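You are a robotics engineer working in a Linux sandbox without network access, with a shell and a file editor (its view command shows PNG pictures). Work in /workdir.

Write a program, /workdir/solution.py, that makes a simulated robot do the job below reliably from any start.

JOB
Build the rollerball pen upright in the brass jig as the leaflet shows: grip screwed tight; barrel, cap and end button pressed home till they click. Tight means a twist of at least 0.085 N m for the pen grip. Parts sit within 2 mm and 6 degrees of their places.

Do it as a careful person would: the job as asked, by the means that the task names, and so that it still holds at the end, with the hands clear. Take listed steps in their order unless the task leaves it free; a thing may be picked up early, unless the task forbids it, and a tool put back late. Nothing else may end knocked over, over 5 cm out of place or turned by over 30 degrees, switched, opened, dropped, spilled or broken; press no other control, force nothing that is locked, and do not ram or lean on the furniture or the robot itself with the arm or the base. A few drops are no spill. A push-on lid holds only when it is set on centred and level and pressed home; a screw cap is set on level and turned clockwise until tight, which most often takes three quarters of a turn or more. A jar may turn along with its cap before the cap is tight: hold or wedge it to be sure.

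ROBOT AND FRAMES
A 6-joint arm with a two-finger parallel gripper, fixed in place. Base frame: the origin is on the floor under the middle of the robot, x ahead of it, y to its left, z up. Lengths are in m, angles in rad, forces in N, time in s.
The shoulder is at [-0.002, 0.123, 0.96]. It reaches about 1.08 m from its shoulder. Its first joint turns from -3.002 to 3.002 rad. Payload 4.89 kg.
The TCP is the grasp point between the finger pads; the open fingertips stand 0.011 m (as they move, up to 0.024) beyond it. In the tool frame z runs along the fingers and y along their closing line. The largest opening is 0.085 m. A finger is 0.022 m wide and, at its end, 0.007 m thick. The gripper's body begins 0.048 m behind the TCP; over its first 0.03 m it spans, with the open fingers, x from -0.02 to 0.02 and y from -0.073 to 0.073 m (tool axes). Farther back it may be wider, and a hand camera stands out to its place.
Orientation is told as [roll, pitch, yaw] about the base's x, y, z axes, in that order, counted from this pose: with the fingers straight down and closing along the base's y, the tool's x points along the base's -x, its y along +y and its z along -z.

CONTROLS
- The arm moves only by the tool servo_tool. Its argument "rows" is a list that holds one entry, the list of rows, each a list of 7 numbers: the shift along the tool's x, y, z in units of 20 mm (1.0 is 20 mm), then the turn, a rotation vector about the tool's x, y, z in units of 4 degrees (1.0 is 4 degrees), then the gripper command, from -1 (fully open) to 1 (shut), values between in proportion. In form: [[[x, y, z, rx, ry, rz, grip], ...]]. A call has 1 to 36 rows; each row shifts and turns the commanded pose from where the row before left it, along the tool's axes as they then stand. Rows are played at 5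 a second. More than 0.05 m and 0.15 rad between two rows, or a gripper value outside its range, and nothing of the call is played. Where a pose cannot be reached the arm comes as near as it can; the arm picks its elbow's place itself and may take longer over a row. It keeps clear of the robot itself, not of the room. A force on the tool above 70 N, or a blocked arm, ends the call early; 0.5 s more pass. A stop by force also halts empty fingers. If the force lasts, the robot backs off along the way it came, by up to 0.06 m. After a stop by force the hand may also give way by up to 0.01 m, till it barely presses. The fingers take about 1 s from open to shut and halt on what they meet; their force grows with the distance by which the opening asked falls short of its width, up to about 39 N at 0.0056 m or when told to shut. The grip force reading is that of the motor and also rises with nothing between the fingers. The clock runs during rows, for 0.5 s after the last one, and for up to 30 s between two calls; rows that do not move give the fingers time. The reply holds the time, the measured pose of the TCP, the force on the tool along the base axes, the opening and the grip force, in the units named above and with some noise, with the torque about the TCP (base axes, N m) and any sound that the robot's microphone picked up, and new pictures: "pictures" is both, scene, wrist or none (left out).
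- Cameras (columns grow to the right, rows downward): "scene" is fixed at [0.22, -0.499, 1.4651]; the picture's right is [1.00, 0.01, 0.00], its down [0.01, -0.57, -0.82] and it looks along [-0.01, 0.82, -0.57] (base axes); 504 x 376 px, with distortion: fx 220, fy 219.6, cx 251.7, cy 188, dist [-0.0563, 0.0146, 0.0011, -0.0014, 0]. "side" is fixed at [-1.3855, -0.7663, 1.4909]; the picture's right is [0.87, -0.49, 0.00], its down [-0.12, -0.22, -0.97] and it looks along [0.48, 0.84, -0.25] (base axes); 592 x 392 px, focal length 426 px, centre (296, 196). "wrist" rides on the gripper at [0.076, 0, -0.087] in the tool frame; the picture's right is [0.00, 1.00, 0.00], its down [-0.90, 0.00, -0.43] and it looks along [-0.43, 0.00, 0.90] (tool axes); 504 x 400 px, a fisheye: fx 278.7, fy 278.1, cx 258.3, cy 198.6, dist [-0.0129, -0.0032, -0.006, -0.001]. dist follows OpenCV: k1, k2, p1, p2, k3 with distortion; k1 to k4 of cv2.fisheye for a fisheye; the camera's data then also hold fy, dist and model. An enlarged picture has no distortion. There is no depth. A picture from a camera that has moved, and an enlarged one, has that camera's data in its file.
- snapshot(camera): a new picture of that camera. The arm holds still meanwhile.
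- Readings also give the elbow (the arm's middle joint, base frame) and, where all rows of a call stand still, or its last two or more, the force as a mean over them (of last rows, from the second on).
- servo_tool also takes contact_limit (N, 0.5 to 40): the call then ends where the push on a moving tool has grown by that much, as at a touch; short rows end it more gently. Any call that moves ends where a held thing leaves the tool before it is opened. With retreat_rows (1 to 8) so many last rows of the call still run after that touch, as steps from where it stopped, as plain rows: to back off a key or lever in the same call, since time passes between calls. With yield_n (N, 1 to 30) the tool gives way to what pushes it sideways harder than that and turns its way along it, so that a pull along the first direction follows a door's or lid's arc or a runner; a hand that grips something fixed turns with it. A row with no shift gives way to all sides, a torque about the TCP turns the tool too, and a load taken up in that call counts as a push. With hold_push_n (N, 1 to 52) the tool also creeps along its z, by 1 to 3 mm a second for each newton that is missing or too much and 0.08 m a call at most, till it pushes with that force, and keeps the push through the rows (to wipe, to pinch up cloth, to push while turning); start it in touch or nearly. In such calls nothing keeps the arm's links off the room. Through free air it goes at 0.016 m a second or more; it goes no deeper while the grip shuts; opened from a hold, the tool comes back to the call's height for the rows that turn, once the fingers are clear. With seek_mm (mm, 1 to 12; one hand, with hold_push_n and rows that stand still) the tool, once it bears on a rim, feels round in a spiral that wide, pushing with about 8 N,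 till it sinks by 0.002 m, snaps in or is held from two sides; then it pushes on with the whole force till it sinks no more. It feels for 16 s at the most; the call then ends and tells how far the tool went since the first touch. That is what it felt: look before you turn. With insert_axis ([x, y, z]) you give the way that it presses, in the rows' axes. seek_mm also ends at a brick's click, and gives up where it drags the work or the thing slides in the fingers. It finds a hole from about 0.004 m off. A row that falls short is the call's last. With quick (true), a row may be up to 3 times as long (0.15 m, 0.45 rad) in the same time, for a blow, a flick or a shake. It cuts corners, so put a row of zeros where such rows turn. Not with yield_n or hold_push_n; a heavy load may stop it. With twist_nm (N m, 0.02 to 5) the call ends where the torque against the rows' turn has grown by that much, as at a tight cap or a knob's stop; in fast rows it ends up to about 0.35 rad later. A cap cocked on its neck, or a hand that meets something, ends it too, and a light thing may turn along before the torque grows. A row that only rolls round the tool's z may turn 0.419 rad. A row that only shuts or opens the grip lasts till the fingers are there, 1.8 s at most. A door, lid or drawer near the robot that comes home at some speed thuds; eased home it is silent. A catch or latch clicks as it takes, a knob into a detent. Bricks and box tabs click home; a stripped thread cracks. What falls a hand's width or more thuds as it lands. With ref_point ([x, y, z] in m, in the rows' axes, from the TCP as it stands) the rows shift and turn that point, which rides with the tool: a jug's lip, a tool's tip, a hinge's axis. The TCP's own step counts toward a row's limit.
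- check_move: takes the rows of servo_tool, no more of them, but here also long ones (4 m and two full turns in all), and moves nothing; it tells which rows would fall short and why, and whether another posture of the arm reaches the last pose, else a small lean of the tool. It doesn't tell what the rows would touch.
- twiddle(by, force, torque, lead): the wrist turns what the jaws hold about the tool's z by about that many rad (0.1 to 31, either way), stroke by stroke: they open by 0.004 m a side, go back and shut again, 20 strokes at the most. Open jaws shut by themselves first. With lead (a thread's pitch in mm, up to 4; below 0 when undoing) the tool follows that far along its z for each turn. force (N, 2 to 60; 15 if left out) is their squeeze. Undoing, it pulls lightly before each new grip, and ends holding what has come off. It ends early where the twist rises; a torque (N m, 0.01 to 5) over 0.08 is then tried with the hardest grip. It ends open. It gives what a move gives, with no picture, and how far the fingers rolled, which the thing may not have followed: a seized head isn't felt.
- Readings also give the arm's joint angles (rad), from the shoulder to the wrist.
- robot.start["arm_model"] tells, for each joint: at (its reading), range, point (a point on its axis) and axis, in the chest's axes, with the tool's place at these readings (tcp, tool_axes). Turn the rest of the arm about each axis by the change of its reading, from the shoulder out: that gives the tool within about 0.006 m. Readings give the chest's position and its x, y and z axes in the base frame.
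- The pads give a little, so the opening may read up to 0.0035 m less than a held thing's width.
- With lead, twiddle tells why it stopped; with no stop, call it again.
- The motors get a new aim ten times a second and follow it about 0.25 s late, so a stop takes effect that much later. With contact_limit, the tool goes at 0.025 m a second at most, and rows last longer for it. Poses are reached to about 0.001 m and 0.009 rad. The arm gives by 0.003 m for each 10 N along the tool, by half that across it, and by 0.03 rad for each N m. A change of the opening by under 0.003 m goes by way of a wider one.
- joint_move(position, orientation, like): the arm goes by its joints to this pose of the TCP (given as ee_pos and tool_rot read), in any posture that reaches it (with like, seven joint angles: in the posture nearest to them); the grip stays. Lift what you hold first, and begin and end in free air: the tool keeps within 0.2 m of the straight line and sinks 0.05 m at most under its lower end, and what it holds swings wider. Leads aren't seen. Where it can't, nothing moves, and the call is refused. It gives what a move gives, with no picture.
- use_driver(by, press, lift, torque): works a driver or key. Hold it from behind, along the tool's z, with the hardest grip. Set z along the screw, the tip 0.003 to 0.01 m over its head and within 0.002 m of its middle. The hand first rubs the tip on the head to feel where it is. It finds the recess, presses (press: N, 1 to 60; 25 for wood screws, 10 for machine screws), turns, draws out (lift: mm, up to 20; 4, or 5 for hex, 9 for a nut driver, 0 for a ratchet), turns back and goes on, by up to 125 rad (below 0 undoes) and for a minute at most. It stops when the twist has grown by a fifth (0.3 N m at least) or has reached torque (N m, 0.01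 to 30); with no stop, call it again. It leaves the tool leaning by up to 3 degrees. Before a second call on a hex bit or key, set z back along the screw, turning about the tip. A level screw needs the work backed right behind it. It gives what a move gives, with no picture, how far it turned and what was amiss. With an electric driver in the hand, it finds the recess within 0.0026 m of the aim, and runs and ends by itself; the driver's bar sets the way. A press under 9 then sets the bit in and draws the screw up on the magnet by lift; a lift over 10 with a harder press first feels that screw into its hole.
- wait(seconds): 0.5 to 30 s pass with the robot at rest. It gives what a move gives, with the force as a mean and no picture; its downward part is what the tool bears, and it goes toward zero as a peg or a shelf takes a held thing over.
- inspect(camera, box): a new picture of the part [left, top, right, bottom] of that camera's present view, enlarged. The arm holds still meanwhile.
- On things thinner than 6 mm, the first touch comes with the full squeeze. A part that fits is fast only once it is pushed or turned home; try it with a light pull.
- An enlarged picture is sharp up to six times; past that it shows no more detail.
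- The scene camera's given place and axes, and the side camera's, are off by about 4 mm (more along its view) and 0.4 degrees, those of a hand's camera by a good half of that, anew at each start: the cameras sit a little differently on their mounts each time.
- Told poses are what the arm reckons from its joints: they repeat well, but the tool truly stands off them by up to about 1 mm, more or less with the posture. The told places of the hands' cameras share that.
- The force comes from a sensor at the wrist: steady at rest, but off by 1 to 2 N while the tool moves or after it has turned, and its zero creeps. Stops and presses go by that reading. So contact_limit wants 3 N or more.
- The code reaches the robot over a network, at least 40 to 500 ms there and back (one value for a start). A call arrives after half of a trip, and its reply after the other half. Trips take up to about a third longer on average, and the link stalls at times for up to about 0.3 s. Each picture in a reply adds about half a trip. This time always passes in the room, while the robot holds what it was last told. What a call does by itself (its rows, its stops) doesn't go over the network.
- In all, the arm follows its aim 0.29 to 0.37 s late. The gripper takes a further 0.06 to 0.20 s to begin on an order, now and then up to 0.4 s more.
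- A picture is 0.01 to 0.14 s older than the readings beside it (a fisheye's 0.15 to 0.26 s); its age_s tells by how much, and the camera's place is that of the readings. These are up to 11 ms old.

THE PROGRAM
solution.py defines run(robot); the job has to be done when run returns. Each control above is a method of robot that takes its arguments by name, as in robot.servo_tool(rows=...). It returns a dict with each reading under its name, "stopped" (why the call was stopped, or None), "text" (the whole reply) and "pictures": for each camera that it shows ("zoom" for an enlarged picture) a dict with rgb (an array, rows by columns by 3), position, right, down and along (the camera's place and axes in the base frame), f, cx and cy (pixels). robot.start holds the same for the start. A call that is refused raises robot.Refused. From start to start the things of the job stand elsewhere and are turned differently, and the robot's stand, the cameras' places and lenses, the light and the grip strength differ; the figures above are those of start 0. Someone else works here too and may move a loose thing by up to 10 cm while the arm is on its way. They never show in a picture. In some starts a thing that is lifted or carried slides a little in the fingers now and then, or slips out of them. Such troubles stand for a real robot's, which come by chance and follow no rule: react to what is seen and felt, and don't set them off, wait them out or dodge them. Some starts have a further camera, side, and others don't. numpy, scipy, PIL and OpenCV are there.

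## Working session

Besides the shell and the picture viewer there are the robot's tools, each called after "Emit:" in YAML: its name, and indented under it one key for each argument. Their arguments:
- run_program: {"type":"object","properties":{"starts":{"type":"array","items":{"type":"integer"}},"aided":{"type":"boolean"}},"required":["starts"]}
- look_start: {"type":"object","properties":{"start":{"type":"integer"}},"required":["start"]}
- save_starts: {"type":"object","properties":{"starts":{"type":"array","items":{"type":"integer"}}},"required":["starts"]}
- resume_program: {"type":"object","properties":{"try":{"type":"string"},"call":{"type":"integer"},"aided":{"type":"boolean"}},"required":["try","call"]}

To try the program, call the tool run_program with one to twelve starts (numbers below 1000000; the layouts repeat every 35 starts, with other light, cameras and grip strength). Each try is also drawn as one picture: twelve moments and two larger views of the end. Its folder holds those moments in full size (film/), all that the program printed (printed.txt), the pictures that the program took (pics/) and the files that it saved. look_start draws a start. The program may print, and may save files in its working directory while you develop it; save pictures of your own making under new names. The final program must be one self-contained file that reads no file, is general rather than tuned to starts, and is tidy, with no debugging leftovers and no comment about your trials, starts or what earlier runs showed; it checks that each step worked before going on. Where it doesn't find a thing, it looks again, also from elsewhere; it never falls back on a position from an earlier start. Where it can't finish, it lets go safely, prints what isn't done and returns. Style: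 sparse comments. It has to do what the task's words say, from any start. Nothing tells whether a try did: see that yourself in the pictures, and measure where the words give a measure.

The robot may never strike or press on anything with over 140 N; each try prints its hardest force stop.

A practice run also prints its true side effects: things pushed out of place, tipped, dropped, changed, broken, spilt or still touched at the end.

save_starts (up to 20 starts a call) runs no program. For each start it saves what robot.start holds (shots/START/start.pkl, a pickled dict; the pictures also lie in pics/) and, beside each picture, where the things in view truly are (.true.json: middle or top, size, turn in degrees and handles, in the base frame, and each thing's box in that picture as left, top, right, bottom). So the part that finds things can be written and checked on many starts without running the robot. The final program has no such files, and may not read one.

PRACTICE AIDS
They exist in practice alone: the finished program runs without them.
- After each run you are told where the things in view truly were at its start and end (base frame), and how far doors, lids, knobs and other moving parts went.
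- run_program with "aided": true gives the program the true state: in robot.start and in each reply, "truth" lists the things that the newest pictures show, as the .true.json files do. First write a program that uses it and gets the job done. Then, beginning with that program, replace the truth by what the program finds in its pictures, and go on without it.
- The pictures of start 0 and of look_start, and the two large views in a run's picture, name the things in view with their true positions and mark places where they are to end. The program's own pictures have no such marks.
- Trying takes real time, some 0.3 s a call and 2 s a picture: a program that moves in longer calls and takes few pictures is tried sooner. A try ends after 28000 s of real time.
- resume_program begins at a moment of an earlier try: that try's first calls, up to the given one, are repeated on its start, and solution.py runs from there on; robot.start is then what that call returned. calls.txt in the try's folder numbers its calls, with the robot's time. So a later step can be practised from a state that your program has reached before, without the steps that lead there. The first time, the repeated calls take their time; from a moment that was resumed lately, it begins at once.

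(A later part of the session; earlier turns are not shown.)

```bash
cd /workdir; cat src/a_geometry.py src/b_shapes.py src/c_models.py
```

```text
"""Builds the rollerball pen in the brass jig, guided by the wrist camera and the force sensor."""
import collections
import contextlib
import functools
import itertools

import cv2
import numpy as np
from scipy import ndimage
from scipy.spatial import ConvexHull
from scipy.spatial.transform import Rotation

MM = 0.001
X, Y, UP = np.eye(3)
DOWNWARD = np.diag([-1.0, 1.0, -1.0])


# ---------------------------------------------------------------- geometry

def unit(v):
    return v / np.maximum(np.linalg.norm(v, axis=-1, keepdims=True), 1e-12)


def wrap(angle, period=2 * np.pi):
    return (angle + period / 2) % period - period / 2


def turn(vector):
    return cv2.Rodrigues(np.asarray(vector, float))[0]


def turn_vector(matrix):
    return Rotation.from_matrix(matrix).as_rotvec()


def bearing(v):
    return np.arctan2(v[1], v[0])


def level(angle):
    return np.array([np.cos(angle), np.sin(angle), 0.0])


def swing(a, b):
    """Rotation vector of the least turn that takes direction a to b."""
    axis = np.cross(a, b)
    return unit(axis) * np.arctan2(np.linalg.norm(axis), a @ b)


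class Pose:
    def __init__(self, p=(0, 0, 0), R=np.eye(3)):
        self.p, self.R = np.array(p, float), np.array(R, float)

    def __matmul__(self, other):
        return Pose(self.p + self.R @ other.p, self.R @ other.R)

    def __call__(self, points):
        return np.asarray(points) @ self.R.T + self.p

    def inverse(self):
        return Pose(-self.p @ self.R, self.R.T)

    def local(self, points):
        return (np.asarray(points) - self.p) @ self.R

    def shifted(self, by):
        return Pose(self.p + by, self.R)

    @property
    def axis(self):
        return self.R[:, 2]

    @property
    def yaw(self):
        return bearing(self.R[:, 0])


def angle_between(a, b):
    return np.linalg.norm(turn_vector(a.R @ b.R.T))


def upright(p, yaw=0.0):
    return Pose(p, turn(UP * yaw))


def hand_turn(heading, lean=0.0):
    """Fingers down and leaning towards the heading; the camera trails behind."""
    return turn(UP * heading) @ turn(-Y * lean) @ DOWNWARD


# ---------------------------------------------------------------- shapes (given in mm)

WOOD, BRASS, RED, BLACK, WALNUT, WHITE, STEEL, BLUE = range(8)


def hexagon(across_flats):
    return across_flats / np.sqrt(3) * np.array([level(a)[:2] for a in np.radians(30 + 60 * np.arange(6))])


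def rectangle(x0, x1, y0, y1):
    return np.array([[x0, y0], [x1, y0], [x1, y1], [x0, y1]], float)


def ring_of(count):
    a = 2 * np.pi * np.arange(count) / count
    return np.c_[np.cos(a), np.sin(a), np.zeros(count)]


def midpoints(count):
    return (np.arange(max(1, int(count))) + 0.5) / max(1, int(count))


def table(count, *columns):
    return np.column_stack([np.broadcast_to(c, (count, np.shape(c)[-1] if np.ndim(c) else 1)) for c in columns])


class Shape:
    """A rigid thing: the edges and skin that a camera sees, and the room that it takes."""

    def __init__(self, pitch=1.0):
        self.pitch = pitch
        self.edges = np.zeros((0, 10))   # point, tangent, outward, colour
        self.flanks = np.zeros((0, 7))   # centre of a circle, radius, radial and axial normal, colour
        self.skin = np.zeros((0, 8))     # point, normal, area, colour
        self.pieces = []                 # corners, bounding planes and colour of each convex piece

    def edge(self, a, b, outward, colour):
        k = midpoints(np.linalg.norm(b - a) / self.pitch + 1)[:, None]
        self.edges = np.r_[self.edges, table(len(k), (a + k * (b - a)) * MM, unit(b - a), outward, colour)]

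    def cover(self, points, normals, area, colour):
        share = area * MM ** 2 / len(points)
        self.skin = np.r_[self.skin, table(len(points), points * MM, normals, share, colour)]

    def patch(self, a, b, c, colour):
        """Skin on the parallelogram with the corner a and its neighbours b and c."""
        s, t = (midpoints(np.linalg.norm(q - a) / self.pitch / 3 + 1) for q in (b, c))
        normal = np.cross(b - a, c - a)
        self.cover(np.array([a + i * (b - a) + j * (c - a) for i in s for j in t]),
                   unit(normal), np.linalg.norm(normal), colour)

    def piece(self, corners, colour):
        planes = np.unique(ConvexHull(corners * MM).equations.round(7), axis=0)
        self.pieces.append((corners * MM, planes, colour))

    def prism(self, corners, z0, z1, colour, hole=None):
        low, high = (np.c_[corners, np.full(len(corners), z)] for z in (z0, z1))
        self.piece(np.r_[low, high], colour)
        outward = unit(np.cross(np.roll(low, -1, 0) - low, UP))
        for i, j in zip(range(len(low)), np.roll(range(len(low)), -1)):
            self.patch(low[i], low[j], high[i], colour)
            self.edge(high[i], high[j], outward[i] + UP * (colour != WOOD), colour)
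            if colour != WOOD:
                self.edge(low[i], low[j], outward[i] - UP, colour)
                self.edge(low[j], high[j], outward[i] + outward[j], colour)
            if hole:
                a, b = (high[k] * [hole, hole, 1] for k in (i, j))
                self.edge(a, b, UP - outward[i], colour)
                self.patch(a, high[i], b, colour)
        if len(corners) == 4:
            self.patch(high[0], high[1], high[3], colour)
            self.patch(low[0], low[3], low[1], colour)
        return self

    def lathe(self, colour, *profile, at=(0, 0)):
        """A turned piece; the profile's points (radius, height) run outwards, up and inwards."""
        at, profile = np.r_[at, 0], np.array(profile, float)
        normals = unit(np.diff(profile, axis=0))[:, ::-1] * [1, -1]
        for (r0, z0), (r1, z1), (nr, nz) in zip(profile, profile[1:], normals):
            length = np.hypot(r1 - r0, z1 - z0)
            steps = midpoints(length / self.pitch / 3 + 1)
            for k in steps:
                r = r0 + k * (r1 - r0)
                c = ring_of(max(8, int(2 * r / self.pitch)))
                self.cover(at + r * c + UP * (z0 + k * (z1 - z0)), nr * c + nz * UP,
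                           2 * np.pi * r * length / len(steps), colour)
            if z1 > z0:
                k = midpoints(length / self.pitch + 1)[:, None]
                circles = np.c_[at + UP * (z0 + k * (z1 - z0)), r0 + k * (r1 - r0)] * MM
                self.flanks = np.r_[self.flanks, table(len(k), circles, [nr, nz], colour)]
                self.piece(at + np.r_[r0 * ring_of(16) + UP * z0, r1 * ring_of(16) + UP * z1], colour)
        before = np.r_[[normals[0][::-1] * [1, -1]], normals]
        after = np.r_[normals, [normals[-1][::-1] * [-1, 1]]]
        for (r, z), a, b in zip(profile, before, after):
            if r > 1 and a @ b < 0.8:
                c = ring_of(int(2 * np.pi * r / self.pitch) + 6)
                rim = table(len(c), (at + r * c + UP * z) * MM, np.cross(UP, c), (a + b)[0] * c + (a + b)[1] * UP, colour)
                self.edges = np.r_[self.edges, rim]
        return self

    def skirt(self, *strips):
        """Bare table around the thing, as strips (x0, x1, y0, y1)."""
        for strip in strips:
            a, b, _, c = np.c_[rectangle(*strip), np.zeros(4)]
            self.patch(a, b, c, WOOD)
        return self

    @property
    def slab(self):
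        """Only the lowest piece."""
        shape = Shape()
        shape.pieces = self.pieces[:1]
        return shape

    @property
    def corners(self):
        return np.concatenate([piece[0] for piece in self.pieces])

    def gap(self, points):
        """Roughly how near the points come to this shape."""
        return min((points @ planes[:, :3].T + planes[:, 3]).max(1).min() for _, planes, _ in self.pieces)

    def hides(self, eye, points):
        """Which of the points lie behind this shape, seen from the eye (all in its own frame)."""
        hidden = np.zeros(len(points), bool)
        for _, planes, _ in self.pieces:
            room = -planes[:, 3] - 0.1 * MM - planes[:, :3] @ eye
            rate = (points - eye) @ planes[:, :3].T
            t = room / np.where(np.abs(rate) < 1e-12, 1e-12, rate)
            hidden |= np.where(rate < 0, t, 0).max(1) < np.where(rate < 0, 1, t).min(1).clip(max=1)
        return hidden

    def outline(self, eye):
        """The visible edge points, the outward direction across each edge, and the colour within."""
        points, colours = self.edges[:, :3], self.edges[:, 9]
        across = unit(np.cross(self.edges[:, 3:6], points - eye))
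        across *= np.where(np.sum(across * self.edges[:, 6:9], 1) < 0, -1, 1)[:, None]
        centres, (r, nr, nz, colour) = self.flanks[:, :3], self.flanks[:, 3:].T
        to_eye = eye - centres
        cos = (nr * r - nz * to_eye[:, 2]) / (nr * np.hypot(to_eye[:, 0], to_eye[:, 1]) + 1e-12)
        seen = np.abs(cos) < 0.98
        for side in (-1, 1):
            a = np.arctan2(to_eye[:, 1], to_eye[:, 0]) + side * np.arccos(cos.clip(-1, 1))
            radial = np.c_[np.cos(a), np.sin(a), 0 * a]
            points = np.r_[points, (centres + r[:, None] * radial)[seen]]
            across = np.r_[across, (nr[:, None] * radial + nz[:, None] * UP)[seen]]
            colours = np.r_[colours, colour[seen]]
        seen = ~self.hides(eye, points)
        return points[seen], across[seen], colours[seen].astype(int)


def make_jig(pitch):
    shape = Shape(pitch).prism(rectangle(-50, 50, -30, 30), 0, 12, WALNUT)
    shape.skin = shape.skin[np.hypot(shape.skin[:, 0], shape.skin[:, 1]) > 17 * MM]
    return shape.prism(hexagon(30), 12, 44, BRASS, hole=14.35 / 30)


def make_block(pitch):
    shape = Shape(pitch).prism(rectangle(-90, 90, -30, 30), 0, 26, WOOD)
    return shape.lathe(STEEL, (7, 26), (7, 38), (5, 38), (5, 43.5), (0, 44))


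def make_board(pitch):
    shape = Shape(pitch).prism(rectangle(-90, 90, -60, 60), 0, 18, WOOD)
    for at, r, top in (((50, -32), 2.5, 23), ((-50, -32), 4.8, 24), ((50, 32), 6.1, 35)):
        shape.lathe(STEEL, (r, 18), (r, top), (0, top), at=at)
    return shape.lathe(STEEL, (7.7, 18), (7.7, 60), (2.3, 60), (2.3, 69), (0, 69), at=(-50, 32))


def make_leaflet(pitch):
    shape = Shape(pitch)
    a, b, c, d = (np.array([x, y, z], float) for y, z in ((-96, 0), (55, 265)) for x in (-210, 210))
    shape.patch(a, b, c, WHITE)
    for start, end, outward in ((a, b, a - c), (c, d, c - a), (a, c, -X), (b, d, X)):
        shape.edge(start, end, outward, WHITE)
    slope = np.linspace(a, c, 15)[:, 1:]
    for front, back in zip(slope, slope[1:]):
        shape.piece(np.array([(x, *q) for x in (-210, 210) for q in (front, back, (96, front[1]))]), WHITE)
    return shape


def make_wall():
    """The room behind the leaflet's stand, and the row beside it where other things may stand."""
    shape = Shape()
    for x, y, top in (((-1500, 1500), (130, 900), 2000), ((-700, -360), (-96, 130), 270), ((360, 700), (-96, 130), 270)):
        shape.piece(np.array(list(itertools.product(x, y, (0, top)))), WHITE)
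    return shape


def make_barrel(pitch):
    shape = Shape(pitch).prism(hexagon(14), 0, 88, RED)
    return shape.lathe(BRASS, (5.1, 88), (5.1, 97.7), (3.55, 98))


def make_refill(pitch):
    shape = Shape(pitch).lathe(BLUE, (0, 0), (3, 0), (3, 11))
    shape.skin[:, 6] *= 6    # steel takes the table's colour, so the blue plug has to count for more
    return shape.lathe(STEEL, (3, 11), (3, 108), (1.2, 111), (1.2, 120.2), (0.4, 123))


def make_ring(pitch):
    return Shape(pitch).lathe(BRASS, (5.5, 0), (8.7, 0), (8.7, 3.8), (5.5, 4))


def make_grip(pitch):
    shape = Shape(pitch).lathe(BLACK, (5.3, 0), (6.85, 0), (6.5, 10), (6.62, 21))
    return shape.lathe(BRASS, (6.62, 21), (3, 30), (1.7, 30))


def make_cap(pitch):
    shape = Shape(pitch).lathe(RED, (7.2, 0), (8.7, 0), (8.7, 1.3)).lathe(BRASS, (8.8, 1.3), (8.8, 5))
    return shape.lathe(RED, (8.7, 5), (8.7, 45.7), (2.45, 46)).lathe(BRASS, (2.45, 46), (2.45, 56.7), (0, 57))


def make_clip(pitch):
    shape = Shape(pitch).lathe(BRASS, (2.8, 0), (8.7, 0.1), (8.7, 3.9), (2.8, 4))
    return shape.prism(rectangle(9.8, 10.9, -2.45, 2.45), -34, 3.5, BRASS)


def make_button(pitch):
    return Shape(pitch).lathe(BLACK, (2.6, 0), (7.95, 0), (7.95, 10.6), (7.1, 12.4), (4.5, 13.6), (0, 14))


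def tip_length(opening):
    """How far the fingertips stand beyond the TCP."""
    return np.sqrt((57.1 * MM) ** 2 - (opening / 2 - 4.9 * MM) ** 2) - 32 * MM


def finger_boxes(opening):
    """Pad, back and knuckle of one finger: half width, y range, z range (mm)."""
    y, z = opening / 2 / MM, tip_length(opening) / MM
    return [(11, y, y + 7.5, z - 38, z), (7.5, y + 7, y + 14, z - 38, z - 6), (14.5, y + 2, y + 31, z - 52, z - 37)]


@functools.cache
def fingers(opening_mm):
    shape = Shape()
    for x, y0, y1, z0, z1 in finger_boxes(opening_mm * MM):
        for side in (-1, 1):
            shape.piece(np.array(list(itertools.product((-x, x), (side * y0, side * y1), (z0, z1)))), WHITE)
    return shape


def hand_shape(opening):
    return fingers(round(opening / MM * 2) / 2)


def attitudes(tilts, yaws, rolls=(0,)):
    """Rotations for all combinations of these angles (degrees)."""
    angles = list(itertools.product(np.arange(yaws) * 360 / yaws, tilts, rolls))
    return Rotation.from_euler("ZYZ", angles, degrees=True).as_matrix()


class Part:
    """A part of the pen. Heights on the part count from its foot, heights on the pen from the table (mm)."""

    def __init__(self, name, make, colours, mark, rests, zone, clear, base, mouth, seat, click=0, slots=(), period=0.0):
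        self.name, self.shape, self.rough = name, make(0.6), make(1.2)
        self.colours, self.mark = colours, UP * mark * MM      # its most telling colours, and where they are
        self.rests = rests                                     # the ways in which it can lie or stand
        self.zone = np.array(zone) * MM                        # where it is gripped
        self.clear = np.array(clear) * MM                      # how low the pads may reach: at worst, and at best
        self.base = base                                       # the part that it goes on
        self.mouth, self.seat = mouth * MM, seat * MM          # where its foot enters, and where it ends
        self.click = click                                     # a push (N) that clicks it home
        self.slots = np.array(slots).reshape(-1, 3) * MM       # its places on the parts block
        self.period = period                                   # of its flats; 0 if it is round
        self.length = self.shape.corners[:, 2].max()
        self.girth = np.ptp(self.shape.corners, axis=0).min()
        self.middle, self.slender = UP * self.length / 2, self.length > 0.06


STANDING, HEADLONG, LYING = attitudes([0], 1), attitudes([180], 1), attitudes([90], 36)
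LEANING, PROPPED = attitudes([30, 50, 70], 24, range(0, 360, 45)), attitudes([68, 80, 100, 112], 90)
HOLES = [(-60, 0, 6), (60, 0, 6)]
BARREL = Part("barrel", make_barrel, [RED], 44, [attitudes([0], 1, range(0, 60, 10)), attitudes([90], 72), PROPPED],
              zone=(50, 88), clear=(38, 50), base=None, mouth=44, seat=12, click=22, slots=HOLES, period=np.pi / 3)
REFILL = Part("refill", make_refill, [BLUE], 6, [STANDING, attitudes([90], 180), PROPPED],
              zone=(70, 108), clear=(60, 96), base=BARREL, mouth=110, seat=16, slots=HOLES)
RING = Part("trim ring", make_ring, [BRASS], 2, [STANDING],
            zone=(0, 4), clear=(-4, -2), base=BARREL, mouth=110, seat=100, slots=(0, 0, 38))
GRIP = Part("grip", make_grip, [BLACK, BRASS], 13, [STANDING, LYING],
            zone=(0, 21), clear=(-1, 3), base=BARREL, mouth=110, seat=104)
CAP = Part("cap", make_cap, [RED], 23, [STANDING, LYING, PROPPED],
           zone=(8, 45), clear=(3, 12), base=GRIP, mouth=126, seat=104, click=20)
CLIP = Part("clip", make_clip, [BRASS], 2, [attitudes([88], 24, (-67.5, 0, 67.5)), attitudes([180], 24), LEANING],
            zone=(0, 4), clear=(-8, -3), base=CAP, mouth=161, seat=150, period=np.pi / 2)
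BUTTON = Part("end button", make_button, [BLACK], 7, [STANDING, HEADLONG, LYING],
              zone=(0, 10.6), clear=(-3.5, 2), base=CAP, mouth=161, seat=154, click=16)
PARTS = (BARREL, REFILL, RING, GRIP, CAP, CLIP, BUTTON)

JIG, BLOCK, BOARD, LEAFLET, WALL = make_jig(1.0), make_block(1.5), make_board(1.5), make_leaflet(5), make_wall()
SLABS = (JIG, BOARD, BLOCK)
ROUGH_JIG = make_jig(3).skirt((-65, 65, -45, -33), (-65, 65, 33, 45), (-65, -53, -30, 30), (53, 65, -30, 30))
ROUGH_LEAFLET = make_leaflet(12).skirt((-230, 230, -130, -100), (-270, -215, -100, -40), (215, 270, -100, -40))
```

```bash
cd /workdir; cat src/f_arm.py src/g_bench.py
```

```text
# ---------------------------------------------------------------- the arm

SHOULDER = np.array([0.06, 0.0, 0.96])
UPPER_ARM, FOREARM, WRIST_OFFSET, WRIST_LINK, TOOL_LENGTH = 0.425, 0.392, 0.134, 0.1, 0.242
LINK_RADIUS, EASY_SPAN, FULL_SPAN = 0.06, 0.805, 0.812
CAMERA = np.array([0.076, 0.0, -0.087])
FULLY_OPEN, THREAD_PITCH = 0.085, 1.0
GIVE = 0.3 * MM    # of the arm, for each newton
ROOMY = 14 * MM    # the distance kept from things on the way


class Trouble(Exception):
    """A step did not work."""


def dot(a, b):
    return np.sum(a * b, -1, keepdims=True)


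def posture(p, R):
    """For arrays of hand poses: which ones are in easy reach, the first and last joint, and points in the links."""
    wrist = p - TOOL_LENGTH * R[..., 2] - SHOULDER
    radius = np.hypot(wrist[..., :1], wrist[..., 1:2]).clip(min=WRIST_OFFSET)
    base = np.arctan2(wrist[..., 1:2], wrist[..., :1]) - np.arcsin(WRIST_OFFSET / radius)
    out = np.cos(base) * X + np.sin(base) * Y
    left = np.cross(UP, out)
    link = unit(np.cross(R[..., 2], left))
    end = wrist - WRIST_LINK * link - WRIST_OFFSET * left
    span = np.linalg.norm(end, axis=-1, keepdims=True)
    bend = np.arccos(((span ** 2 + UPPER_ARM ** 2 - FOREARM ** 2) / (2 * span * UPPER_ARM)).clip(-1, 1))
    pitch = np.arctan2(dot(end, out), end[..., 2:]) - bend
    elbow = UPPER_ARM * (np.sin(pitch) * out + np.cos(pitch) * UP)
    roll = np.arctan2(-dot(R[..., 0], np.cross(R[..., 2], link)), -dot(R[..., 0], link))
    easy = (span < EASY_SPAN) & (radius > 0.22) & (pitch > -0.3) & (np.abs(roll) < 2.9)
    easy &= np.abs(dot(R[..., 2], left)) < 0.9
    links = [end, wrist, wrist - WRIST_LINK * link, end + 0.06 * left]
    links += [end + share * (elbow - end) for share in (0.15, 0.3, 0.5)]
    return easy[..., 0], base[..., 0], roll[..., 0], np.stack(links, -2) + SHOULDER


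def drawn_in(p, R):
    """The hand places, drawn level towards the shoulder where they are out of reach."""
    _, base, _, links = posture(p, R)
    out, end = np.cos(base)[..., None] * X + np.sin(base)[..., None] * Y, links[..., 0, :] - SHOULDER
    return p - out * (dot(end, out) - np.sqrt((FULL_SPAN ** 2 - end[..., 2:] ** 2).clip(min=0))).clip(min=0)


def chart(pose):
    """Place, lean and heading as numbers that interpolate without winding the wrist through its stop."""
    lean = swing(-UP, pose.axis)
    heading = bearing(-(turn(-lean) @ pose.R)[:, 0])
    _, base, roll, _ = posture(pose.p, pose.R)
    return np.r_[pose.p, lean, base - roll + wrap(heading - base + roll)]


def line(start, goal, step, turn_step):
    """Poses from the start (left out) to the goal."""
    a, b = chart(start), chart(goal)
    count = max(np.linalg.norm((b - a)[:3]) / step, np.linalg.norm((b - a)[3:]) / turn_step, 1)
    charts = np.linspace(a, b, int(np.ceil(count - 1e-6)) + 1)[1:]
    return [Pose(c[:3], turn(c[3:6]) @ hand_turn(c[6])) for c in charts]


def path(poses, step, turn_step):
    return [pose for start, goal in zip(poses, poses[1:]) for pose in line(start, goal, step, turn_step)]


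def stack(poses):
    return np.array([pose.p for pose in poses]), np.array([pose.R for pose in poses])


class Arm:
    """Keeps track of the commanded pose (aim) and the measured one."""

    def __init__(self, robot):
        self.robot, self.asked, self.clicked = robot, FULLY_OPEN, False
        self.note(robot.start)
        self.aim = self.pose

    def note(self, reply):
        self.pose = Pose(reply["ee_pos"], Rotation.from_euler("xyz", reply["tool_rot"]).as_matrix() @ DOWNWARD)
        self.opening = reply["grip_width"]
        self.clicked |= any(sound in reply["text"].partition("heard:")[2] for sound in ("snap", "click"))
        return reply["stopped"] if "stopped" in reply else None

    @property
    def holding(self):
        return self.asked == 0 and self.opening > 2 * MM

    def play(self, poses, **options):
        """Leads the aim through the poses; tells why the arm stopped early, if it did."""
        for first in range(0, len(poses), 36):
            rows = []
            for pose in poses[first:first + 36]:
                step, self.aim = self.aim.inverse() @ pose, pose
                rows.append([*step.p / 0.02, *turn_vector(step.R) / np.radians(4), 1 - 2 * self.asked / FULLY_OPEN])
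            stopped = self.note(self.robot.servo_tool(rows=[np.array(rows).tolist()], **options))
            if stopped:
                self.aim = self.pose
                return stopped
        return None

    def move(self, *goals, step=0.035, turn_step=0.12):
        p, R = stack(path([self.aim, *goals], step, turn_step))
        poses = path([self.aim, *map(Pose, drawn_in(p, R), R)], 0.045, 0.14)
        stopped = self.play(poses + poses[-1:])
        miss = self.aim.inverse() @ self.pose
        if np.linalg.norm(miss.p) > 1.5 * MM or np.linalg.norm(turn_vector(miss.R)) > 0.008:
            self.aim = self.pose
        if stopped or np.linalg.norm(miss.p) > 8 * MM:
            raise Trouble(f"a move ended early ({stopped or 'out of reach'})")

    def rise(self, by, step=8 * MM):
        self.move(self.aim.shifted(UP * by), step=step)

    def descend(self, by, force, gently=8 * MM, step=0.7 * MM):
        """Goes straight down, the last stretch gently; tells whether it met something."""
        start, slower, end = self.aim, self.aim.shifted(-UP * max(0.0, by - gently)), self.aim.shifted(-UP * by)
        if by > 0 and self.play(line(start, slower, 3.5 * MM, 1) + line(slower, end, step, 1), contact_limit=force):
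            self.aim = Pose([*start.p[:2], self.pose.p[2]], start.R)
            return True
        return False

    def centre(self, held_point, place, tolerance=0.3 * MM):
        """Brings a point of the tool frame over a place. The servo swallows small steps, so it hops."""
        for _ in range(3):
            miss = (place - self.pose(held_point)) * [1, 1, 0]
            if np.linalg.norm(miss) < tolerance:
                break
            goal = self.aim.shifted(miss)
            self.move(goal.shifted(2 * MM * UP + 1.5 * MM * unit(miss)), goal)

    def grip(self, opening):
        self.asked = min(opening, FULLY_OPEN)
        self.play([self.aim] * 2)

    def twiddle(self, by, torque):
        stopped = self.note(self.robot.twiddle(by=by, lead=THREAD_PITCH, torque=torque))
        self.aim, self.asked = self.pose, self.opening
        return stopped


# ---------------------------------------------------------------- keeping clear

def box_points(x, y, z, pitch):
    """Points on the faces of a box with these ranges (mm)."""
    axes = [np.linspace(*span, int(np.ceil((span[1] - span[0]) / pitch)) + 1) for span in (x, y, z)]
    points = np.array(list(itertools.product(*axes)))
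    return points[np.any((points == points.min(0)) | (points == points.max(0)), 1)] * MM


@functools.cache
def hand_points(opening_mm):
    """Points on the fingers, and points on the rest of the hand."""
    pad, back, knuckle = finger_boxes(opening_mm * MM)
    y = opening_mm / 2
    finger = np.concatenate([box_points((-x, x), (y0, y1), (z0, z1), 4) for x, y0, y1, z0, z1 in (pad, back)])
    links = np.r_[box_points((-knuckle[0], knuckle[0]), knuckle[1:3], knuckle[3:], 6),
                  box_points((-20, 20), (y + 2, y + 34), (-48, -27), 7)]
    side = np.r_[finger, links]
    body = [box_points((-20, 20), (-y - 2, y + 2), (-46, -33), 5), box_points((-20, 20), (-56 - 0.4 * y, 56 + 0.4 * y), (-82, -46), 10),
            box_points((60, 98), (-15, 15), (-112, -60), 10), box_points((-56, -30), (-15, 15), (-105, -60), 10)]
    body += [(ring_of(20) * 42 - UP * z) * MM for z in range(82, 240, 14)]
    return np.r_[side, side * [1, -1, 1]], np.concatenate(body)


class Room:
    """Things as heights over the table; whatever is clear of them is also clear on its way straight up."""

    def __init__(self, things, floor, middle):
        self.things, self.floor, self.middle, self.reliefs = things, floor, middle, {}

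    def heights(self, points, margin):
        if margin not in self.reliefs:
            grid = Grid(self.middle, 0.55 + 6 * margin, max(1 * MM, margin / 6))
            self.reliefs[margin] = grid, grid.relief(self.things, self.floor, margin)
        grid, relief = self.reliefs[margin]
        return grid.read(relief, points)

    def sunk(self, points, p, R, margin):
        """For each pose: how far the deepest of its points lies under the heights."""
        placed = points @ R.transpose(0, 2, 1) + p[:, None]
        return (self.heights(placed, margin) - placed[..., 2]).max(1)

    def lack(self, p, R, opening, margin):
        """For each hand pose: how far it must rise to come clear; below 0 if it is clear."""
        fingers, body = hand_points(round(opening / MM))
        links = posture(p, R)[3]
        arm = (self.heights(links, LINK_RADIUS + 0.01) - links[..., 2]).max(1) + LINK_RADIUS
        return np.max([self.sunk(fingers, p, R, margin), self.sunk(body, p, R, margin + 4 * MM) + 3 * MM, arm], 0)


# ---------------------------------------------------------------- surveying the bench

TALLEST, SURE = 0.14, 0.2
HEADINGS = np.radians(np.arange(0, 360, 15))
VIEWING_TURNS = np.array([hand_turn(heading, lean) for heading in HEADINGS
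                          for lean in (-0.55, -0.25, 0, 0.25, 0.5, 0.75)])
ZONES = [(-0.24, 0.02), (-0.12, 0.15), (0, 0), (0.12, 0.15), (0.24, 0.02)]
OUTER_ZONES = [(0.42, 0.0), (0.32, 0.2), (0, 0.26), (-0.32, 0.2), (-0.38, -0.08)]


class Bench:
    """The robot and what it knows of the things before it."""

    def __init__(self, robot):
        self.robot, self.arm = robot, Arm(robot)
        picture = robot.start["pictures"].get("wrist") or robot.snapshot(camera="wrist")["pictures"]["wrist"]
        self.eye = Eye(picture, self.arm.pose)
        self.fixtures, self.loose, self.built = {}, {}, {}
        self.jig = self.held = self.grasp = None

    def things(self, *without):
        parts = {**self.loose, **self.built}
        return [*self.fixtures.items(), *((part.shape, pose) for part, pose in parts.items() if part not in without)]

    def room(self, *without):
        return Room(self.things(*without), self.jig.p[2], self.jig.p)

    def airspace(self):
        """While a part is not accounted for, it may stand anywhere."""
        known = {*self.loose, *self.built, self.held}.issuperset(PARTS)
        return Room(self.things(), self.jig.p[2] + (0 if known else TALLEST), self.jig.p)

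    def clear_heights(self, room, p, R):
        """For each hand pose: the least height at which the hand and what it holds have room."""
        lack = room.lack(p, R, max(self.arm.opening, self.arm.asked), ROOMY)
        if self.held:
            lack = np.maximum(lack, room.sunk(self.grasp(self.held.rough.skin[:, :3]), p, R, ROOMY))
        return p[:, 2] + lack + 12 * MM

    def travel(self, goal):
        """Goes over all things to the goal, or to the lowest roomy pose above it."""
        arm, room = self.arm, self.airspace()
        p, R = stack([arm.aim, *line(arm.aim, goal, 8 * MM, 0.035)])
        least = self.clear_heights(room, p, R)
        first, last = least[0], max(least[-1], goal.p[2])
        for _ in range(2):
            low = np.maximum(p[:, 2], ndimage.maximum_filter1d(least, 5))
            p[:, 2] = np.minimum(np.maximum.accumulate(low), np.maximum.accumulate(low[::-1])[::-1])
            least = self.clear_heights(room, drawn_in(p, R), R)
        if p[:, 2].max() > max(arm.aim.p[2], goal.p[2]) + 0.4:
            raise Trouble("the way is blocked")
        if first > arm.aim.p[2] + 4 * MM:
            arm.move(Pose(p[0], R[0]), step=8 * MM)
        stops = [*range(0, len(p) - 1, 3), len(p) - 1]
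        arm.move(*(Pose(p[i], R[i]) for i in stops), step=0.025 if self.held else 0.035)
        if last < p[-1, 2] - 4 * MM:
            arm.move(*line(Pose(p[-1], goal.R), Pose([*goal.p[:2], last], goal.R), 0.012, 1), step=0.02)

    def zoom(self, box):
        picture = self.robot.inspect(camera="wrist", box=[float(edge) for edge in box])["pictures"]["zoom"]
        return View(picture, self.arm.pose, self.arm.opening, self.eye)

    def look(self, point, radius):
        return self.zoom(self.eye.box(self.arm.pose, point, radius))

    def look_anew(self, point, radius, distance, seen, target=None, tilt=0.45, gaze=0.2):
        """A view of the point from a direction not yet seen, best at this tilt and this angle to the fingers."""
        R = np.tile(VIEWING_TURNS, (2, 1, 1))
        farther = np.repeat([1, 1.35], len(VIEWING_TURNS))
        sights = R @ [-np.sin(gaze), 0, np.cos(gaze)]
        p = point - distance * farther[:, None] * sights - R @ self.eye.mount.p
        easy, _, roll, _ = posture(p, R)
        easy &= self.airspace().lack(p, R, self.arm.opening, 30 * MM) < -15 * MM
        rays = point - sights[:, None] * np.arange(0.012, 0.15, 0.004)[:, None]
        hidden = np.any(self.room(target).heights(rays, 4 * MM) > rays[..., 2], 1)
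        apart = [np.arccos((sights @ unit(point - view.camera.p)).clip(-1, 1)) for view in seen]
        winding = np.abs(roll - posture(self.arm.pose.p, self.arm.pose.R)[2])
        cost = (1.2 * np.abs(np.arccos(-sights[:, 2].clip(-1, 1)) - tilt) - np.min([0.85 + 0 * roll, *apart], 0)
                + farther + 0.5 * hidden + 0.05 * winding + 0.03 * np.abs(roll))
        for best in np.flatnonzero(easy)[cost[easy].argsort()][:3]:
            with contextlib.suppress(Trouble):
                self.travel(Pose(p[best], R[best]))
                return [self.look(point, radius)]
        return []

    def look_twice(self, point, radius, distance, target=None, tilt=0.45):
        views = self.look_anew(point, radius, distance, [], target, tilt)
        return views + self.look_anew(point, radius, distance, views, target, tilt)

    def perch(self, azimuth, towards=None):
        """Takes the camera to a place high over the table's near end."""
        place = SHOULDER + 0.34 * level(azimuth) + 0.545 * UP
        R = hand_turn(azimuth if towards is None else bearing(towards - place), 0.35)
        self.arm.move(Pose(place - R @ self.eye.mount.p, R))

    def confirm_jig(self, azimuth, wide, ray):
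        """Looks at a likely spot from two places; tells whether the jig and its leaflet are there."""
        spot = wide[0].camera.p + 0.75 * ray
        self.perch(azimuth, spot)
        views = [self.look(spot, 0.11)]
        self.eye.balance(views)
        for view in wide:
            view.classify()
        jig, quality = fit_jig(views, guess_jig(views[0], ray))
        if quality < 0.08:
            return False
        self.perch(azimuth + np.copysign(0.45, wrap(bearing(jig.p - SHOULDER) - azimuth)), jig.p)
        views.append(self.look(jig.p, 0.11))
        jig, quality = fit_jig(views, jig)
        leaflet, leaflet_quality = fit_leaflet([*wide, *views, self.look(jig.p, 0.33)], jig)
        self.place_fixtures(jig, leaflet)
        return quality > 0.16 and leaflet_quality > 0.25

    def find_jig(self):
        """Looks down from high up, first straight ahead and then to the sides; gives the wide pictures."""
        arm, (u, _), side = self.arm, self.eye.centre, 0.46 * self.eye.size[0]
        arm.rise(max(0.0, SHOULDER[2] + 0.37 - arm.pose.p[2]), 0.035)
        for azimuth in bearing(arm.pose.p - SHOULDER) + np.array([0, -0.5, 0.5, -1.1, 1.1]):
            self.perch(azimuth)
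            wide = [self.zoom([left, 0, left + side, side]) for left in (u - side + 8, u - 8)]
            for _, ray in sorted(jig_hints(wide[0]) + jig_hints(wide[1]), key=lambda hint: -hint[0])[:4]:
                with contextlib.suppress(Trouble):
                    if self.confirm_jig(azimuth, wide, ray):
                        return wide
        raise Trouble("the jig was not found")

    def place_fixtures(self, jig, leaflet):
        """The jig's x is taken to the right of someone who reads the leaflet."""
        self.jig = upright(jig.p, leaflet.yaw + wrap(jig.yaw - leaflet.yaw, np.pi))
        leaflet = upright([*leaflet.p[:2], jig.p[2]], leaflet.yaw)
        self.fixtures.update({JIG: self.jig, LEAFLET: leaflet, WALL: leaflet})

    def calibrate(self):
        """Measures the jig, and with it the error of the camera's mount, from several sides."""
        views = self.look_twice(self.jig.p + 0.03 * UP, 0.08, 0.32)
        jig, _ = refine(JIG, self.jig, views, [0.03] * 3 + [0, 0, 0.1], reach=0.012)
        for distance, tilt, gaze in ((0.28, 0.0, 0.55), (0.33, 0.9, 0.15), (0.33, 0.55, 0.55), (0.33, 0.9, 0.4)):
            views += self.look_anew(jig.p + 0.025 * UP, 0.065, distance, views, tilt=tilt, gaze=gaze)
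        self.eye.balance(views)
        for reach in (4 * MM, 1.5 * MM):
            jig, support = refine(JIG, jig, views, [0.03] * 3 + [0, 0, 0.1], reach=reach, calibrate=True)
        if support < 0.35:
            raise Trouble("the jig could not be measured")
        self.place_fixtures(jig, self.fixtures[LEAFLET])
        return views

    def scan(self, zones):
        return [view for x, y in zones for view in self.look_twice(self.jig([x, -y, 0.02]), 0.16, 0.45)]

    def floors(self, spot):
        """The heights of the table and of the slabs that lie at the spot or close by."""
        slabs = [(self.fixtures[shape], shape.slab.corners.max(0)) for shape in SLABS]
        past = [(np.max(np.abs(pose.local(spot))[:2] - size[:2]), size[2]) for pose, size in slabs]
        heights = [top for by, top in past if by < 15 * MM] + [0.0] * int(min(past)[0] > -15 * MM)
        return self.jig.p[2] + np.array(heights)

    def hints(self, part, views, maps, middle, half):
        """Where in a square about the middle the part may be: strength, spot and whether that is a slot."""
        grid = Grid(middle, half, 1.5 * MM)
        ground = grid.relief([(shape.slab, self.fixtures[shape]) for shape in SLABS], self.jig.p[2])
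        slots = [slot for slot in self.fixtures[BLOCK](part.slots) if np.abs(slot - middle)[:2].max() < half]
        return [(1.0, slot, True) for slot in slots] + [
            (strength / (1 + (np.linalg.norm(spot - self.jig.p) / 0.36) ** 6), spot, False)
            for strength, spot in part_hints(part, views, maps, grid, ground)]

    def identify(self, part, views, middle, half=0.03):
        """The best fit of the part in a square about the middle, and its quality."""
        others = self.things(part)
        maps = [view.unexplained(others) for view in views]
        fits = [(None, 0.0)]
        for _, spot, slotted in self.hints(part, views, maps, middle, half)[:3]:
            floors, rests = (spot[2:], part.rests[:1]) if slotted else (self.floors(spot), part.rests)
            fits.append(fit_part(part, views, maps, others, spot, floors, rests))
            if fits[-1][1] > 1.5 * SURE:
                break
        return max(fits, key=lambda fit: fit[1])

    def missing(self):
        return [part for part in PARTS if part not in {*self.loose, *self.built, self.held}]

    def examine(self, part, spot, slotted=False):
        """Looks closely at a spot and notes the missing parts there that could be taken for this one."""
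        middle, radius = spot + (part.middle if slotted else 0.008 * UP), max(0.04, 0.7 * part.length)
        views = self.look_twice(middle, radius, 0.26, tilt=0.6)
        alike = [other for other in self.missing() if {*other.colours} & {*part.colours} or len(other.slots) > 1]
        while alike and views:
            fits = {other: self.identify(other, views, spot) for other in alike}
            alike = sorted((other for other in alike if fits[other][1] > SURE), key=lambda other: fits[other][1])
            if alike:
                best = alike.pop()
                pose = fits[best][0]
                if np.linalg.norm((pose(best.rough.skin[:, :3]) - spot)[:, :2], axis=1).min() < 12 * MM:
                    self.loose[best] = pose

    def follow_hints(self, views, middle, half):
        """Examines the likeliest spots in the views till no part is missing."""
        tried = []
        for _ in range(3 + 2 * len(self.missing())):
            maps = [view.unexplained(self.things()) for view in views] if self.missing() else []
            hints = [(strength, part, spot, slotted) for part in self.missing()
                     for strength, spot, slotted in self.hints(part, views, maps, middle, half)
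                     if all(np.linalg.norm((spot - old)[:2]) > 12 * MM for old in tried)]
            if not hints:
                break
            _, part, spot, slotted = max(hints, key=lambda hint: hint[0])
            tried.append(spot)
            self.examine(part, spot, slotted)

    def search_everywhere(self):
        for zones in (ZONES, OUTER_ZONES, np.add(ZONES + OUTER_ZONES, (0.06, -0.04))):
            if self.missing():
                self.follow_hints(self.scan(zones), self.jig.p, 0.55)
        if self.missing():
            raise Trouble("not found: " + ", ".join(part.name for part in self.missing()))

    def find_again(self, part, near):
        """Looks for a part that may have moved: where it was, round about, and then everywhere."""
        self.loose.pop(part, None)
        self.built.pop(part, None)
        slotted = any(np.linalg.norm(slot - near) < 6 * MM for slot in self.fixtures[BLOCK](part.slots))
        self.examine(part, near, slotted)
        if self.missing():
            self.follow_hints(self.look_twice(near, 0.15, 0.4), near, 0.16)
        self.search_everywhere()

    def fingers_down(self, point, opening, headings=HEADINGS):
        """The roomiest upright hand pose with the fingertips at the point."""
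        R = np.array([hand_turn(heading) for heading in headings])
        p = np.tile(point + tip_length(opening) * UP, (len(R), 1))
        easy, _, roll, _ = posture(p, R)
        room = self.room(*self.built)
        cost = sum(room.lack(p, R, opening, margin).clip(min=-4 * MM) for margin in (3 * MM, 12 * MM))
        best = np.argmin(cost / MM + np.abs(roll) + 1000 * ~easy)
        return Pose(p[best], R[best])

    def press_on(self, point, force):
        """Presses on a point with shut fingertips; gives the height at which they came to rest."""
        arm, hand = self.arm, self.fingers_down(point, 0.0)
        self.travel(hand)
        arm.grip(0.0)
        arm.centre(np.zeros(3), hand.p)
        beyond = 5 * MM + 2 * force * GIVE
        if not arm.descend(arm.pose.p[2] - hand.p[2] + beyond, force, beyond + 4 * MM, (0.4 + 0.02 * force) * MM):
            raise Trouble("the fingertips met nothing")
        return arm.pose.p[2] - tip_length(0.0)

    def calibrate_closely(self, views):
        """Feels the jig's true height and measures the camera's mount again at working distance."""
        top = self.jig.p + BARREL.mouth * UP
        rise = self.press_on(top, 3) - top[2]
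        if abs(rise) > 6 * MM:
            raise Trouble("the jig's top is not where it was seen")
        self.arm.rise(0.02)
        self.arm.grip(0.03)
        close = []
        for _ in range(3):
            close += self.look_anew(top, 0.03, 0.165, close, tilt=0.42, gaze=0.42)
        jig = self.jig.shifted(rise * UP)
        for reach in (3 * MM, 1 * MM):
            jig, _ = refine(JIG, jig, views + 2 * close, [0.01, 0.01, 0, 0, 0, 0.05], self.things()[1:], reach, calibrate=True)
        for poses in (self.fixtures, self.loose):
            poses.update({thing: pose.shifted(jig.p - self.jig.p) for thing, pose in poses.items()})
        self.place_fixtures(jig, self.fixtures[LEAFLET])

    def survey(self):
        self.fixtures, self.loose, self.eye.error = {}, {}, np.zeros(6)
        self.find_jig()
        jig_views = self.calibrate()
        views = self.scan(ZONES)
        self.place_fixtures(self.jig, refine(LEAFLET, self.fixtures[LEAFLET], views, [0.03, 0.03, 0, 0, 0, 0.1], reach=0.015)[0])
        for shape, stock in ((BOARD, ()), (BLOCK, (BARREL, RING))):
            pose, quality = fit_slab(shape, views, self.jig, self.things(), stock)
            if quality < 0.02:
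                raise Trouble("the parts block or the peg board was not found")
            self.fixtures[shape] = pose
        self.follow_hints(views, self.jig.p, 0.42)
        self.search_everywhere()
        self.calibrate_closely(jig_views)
```

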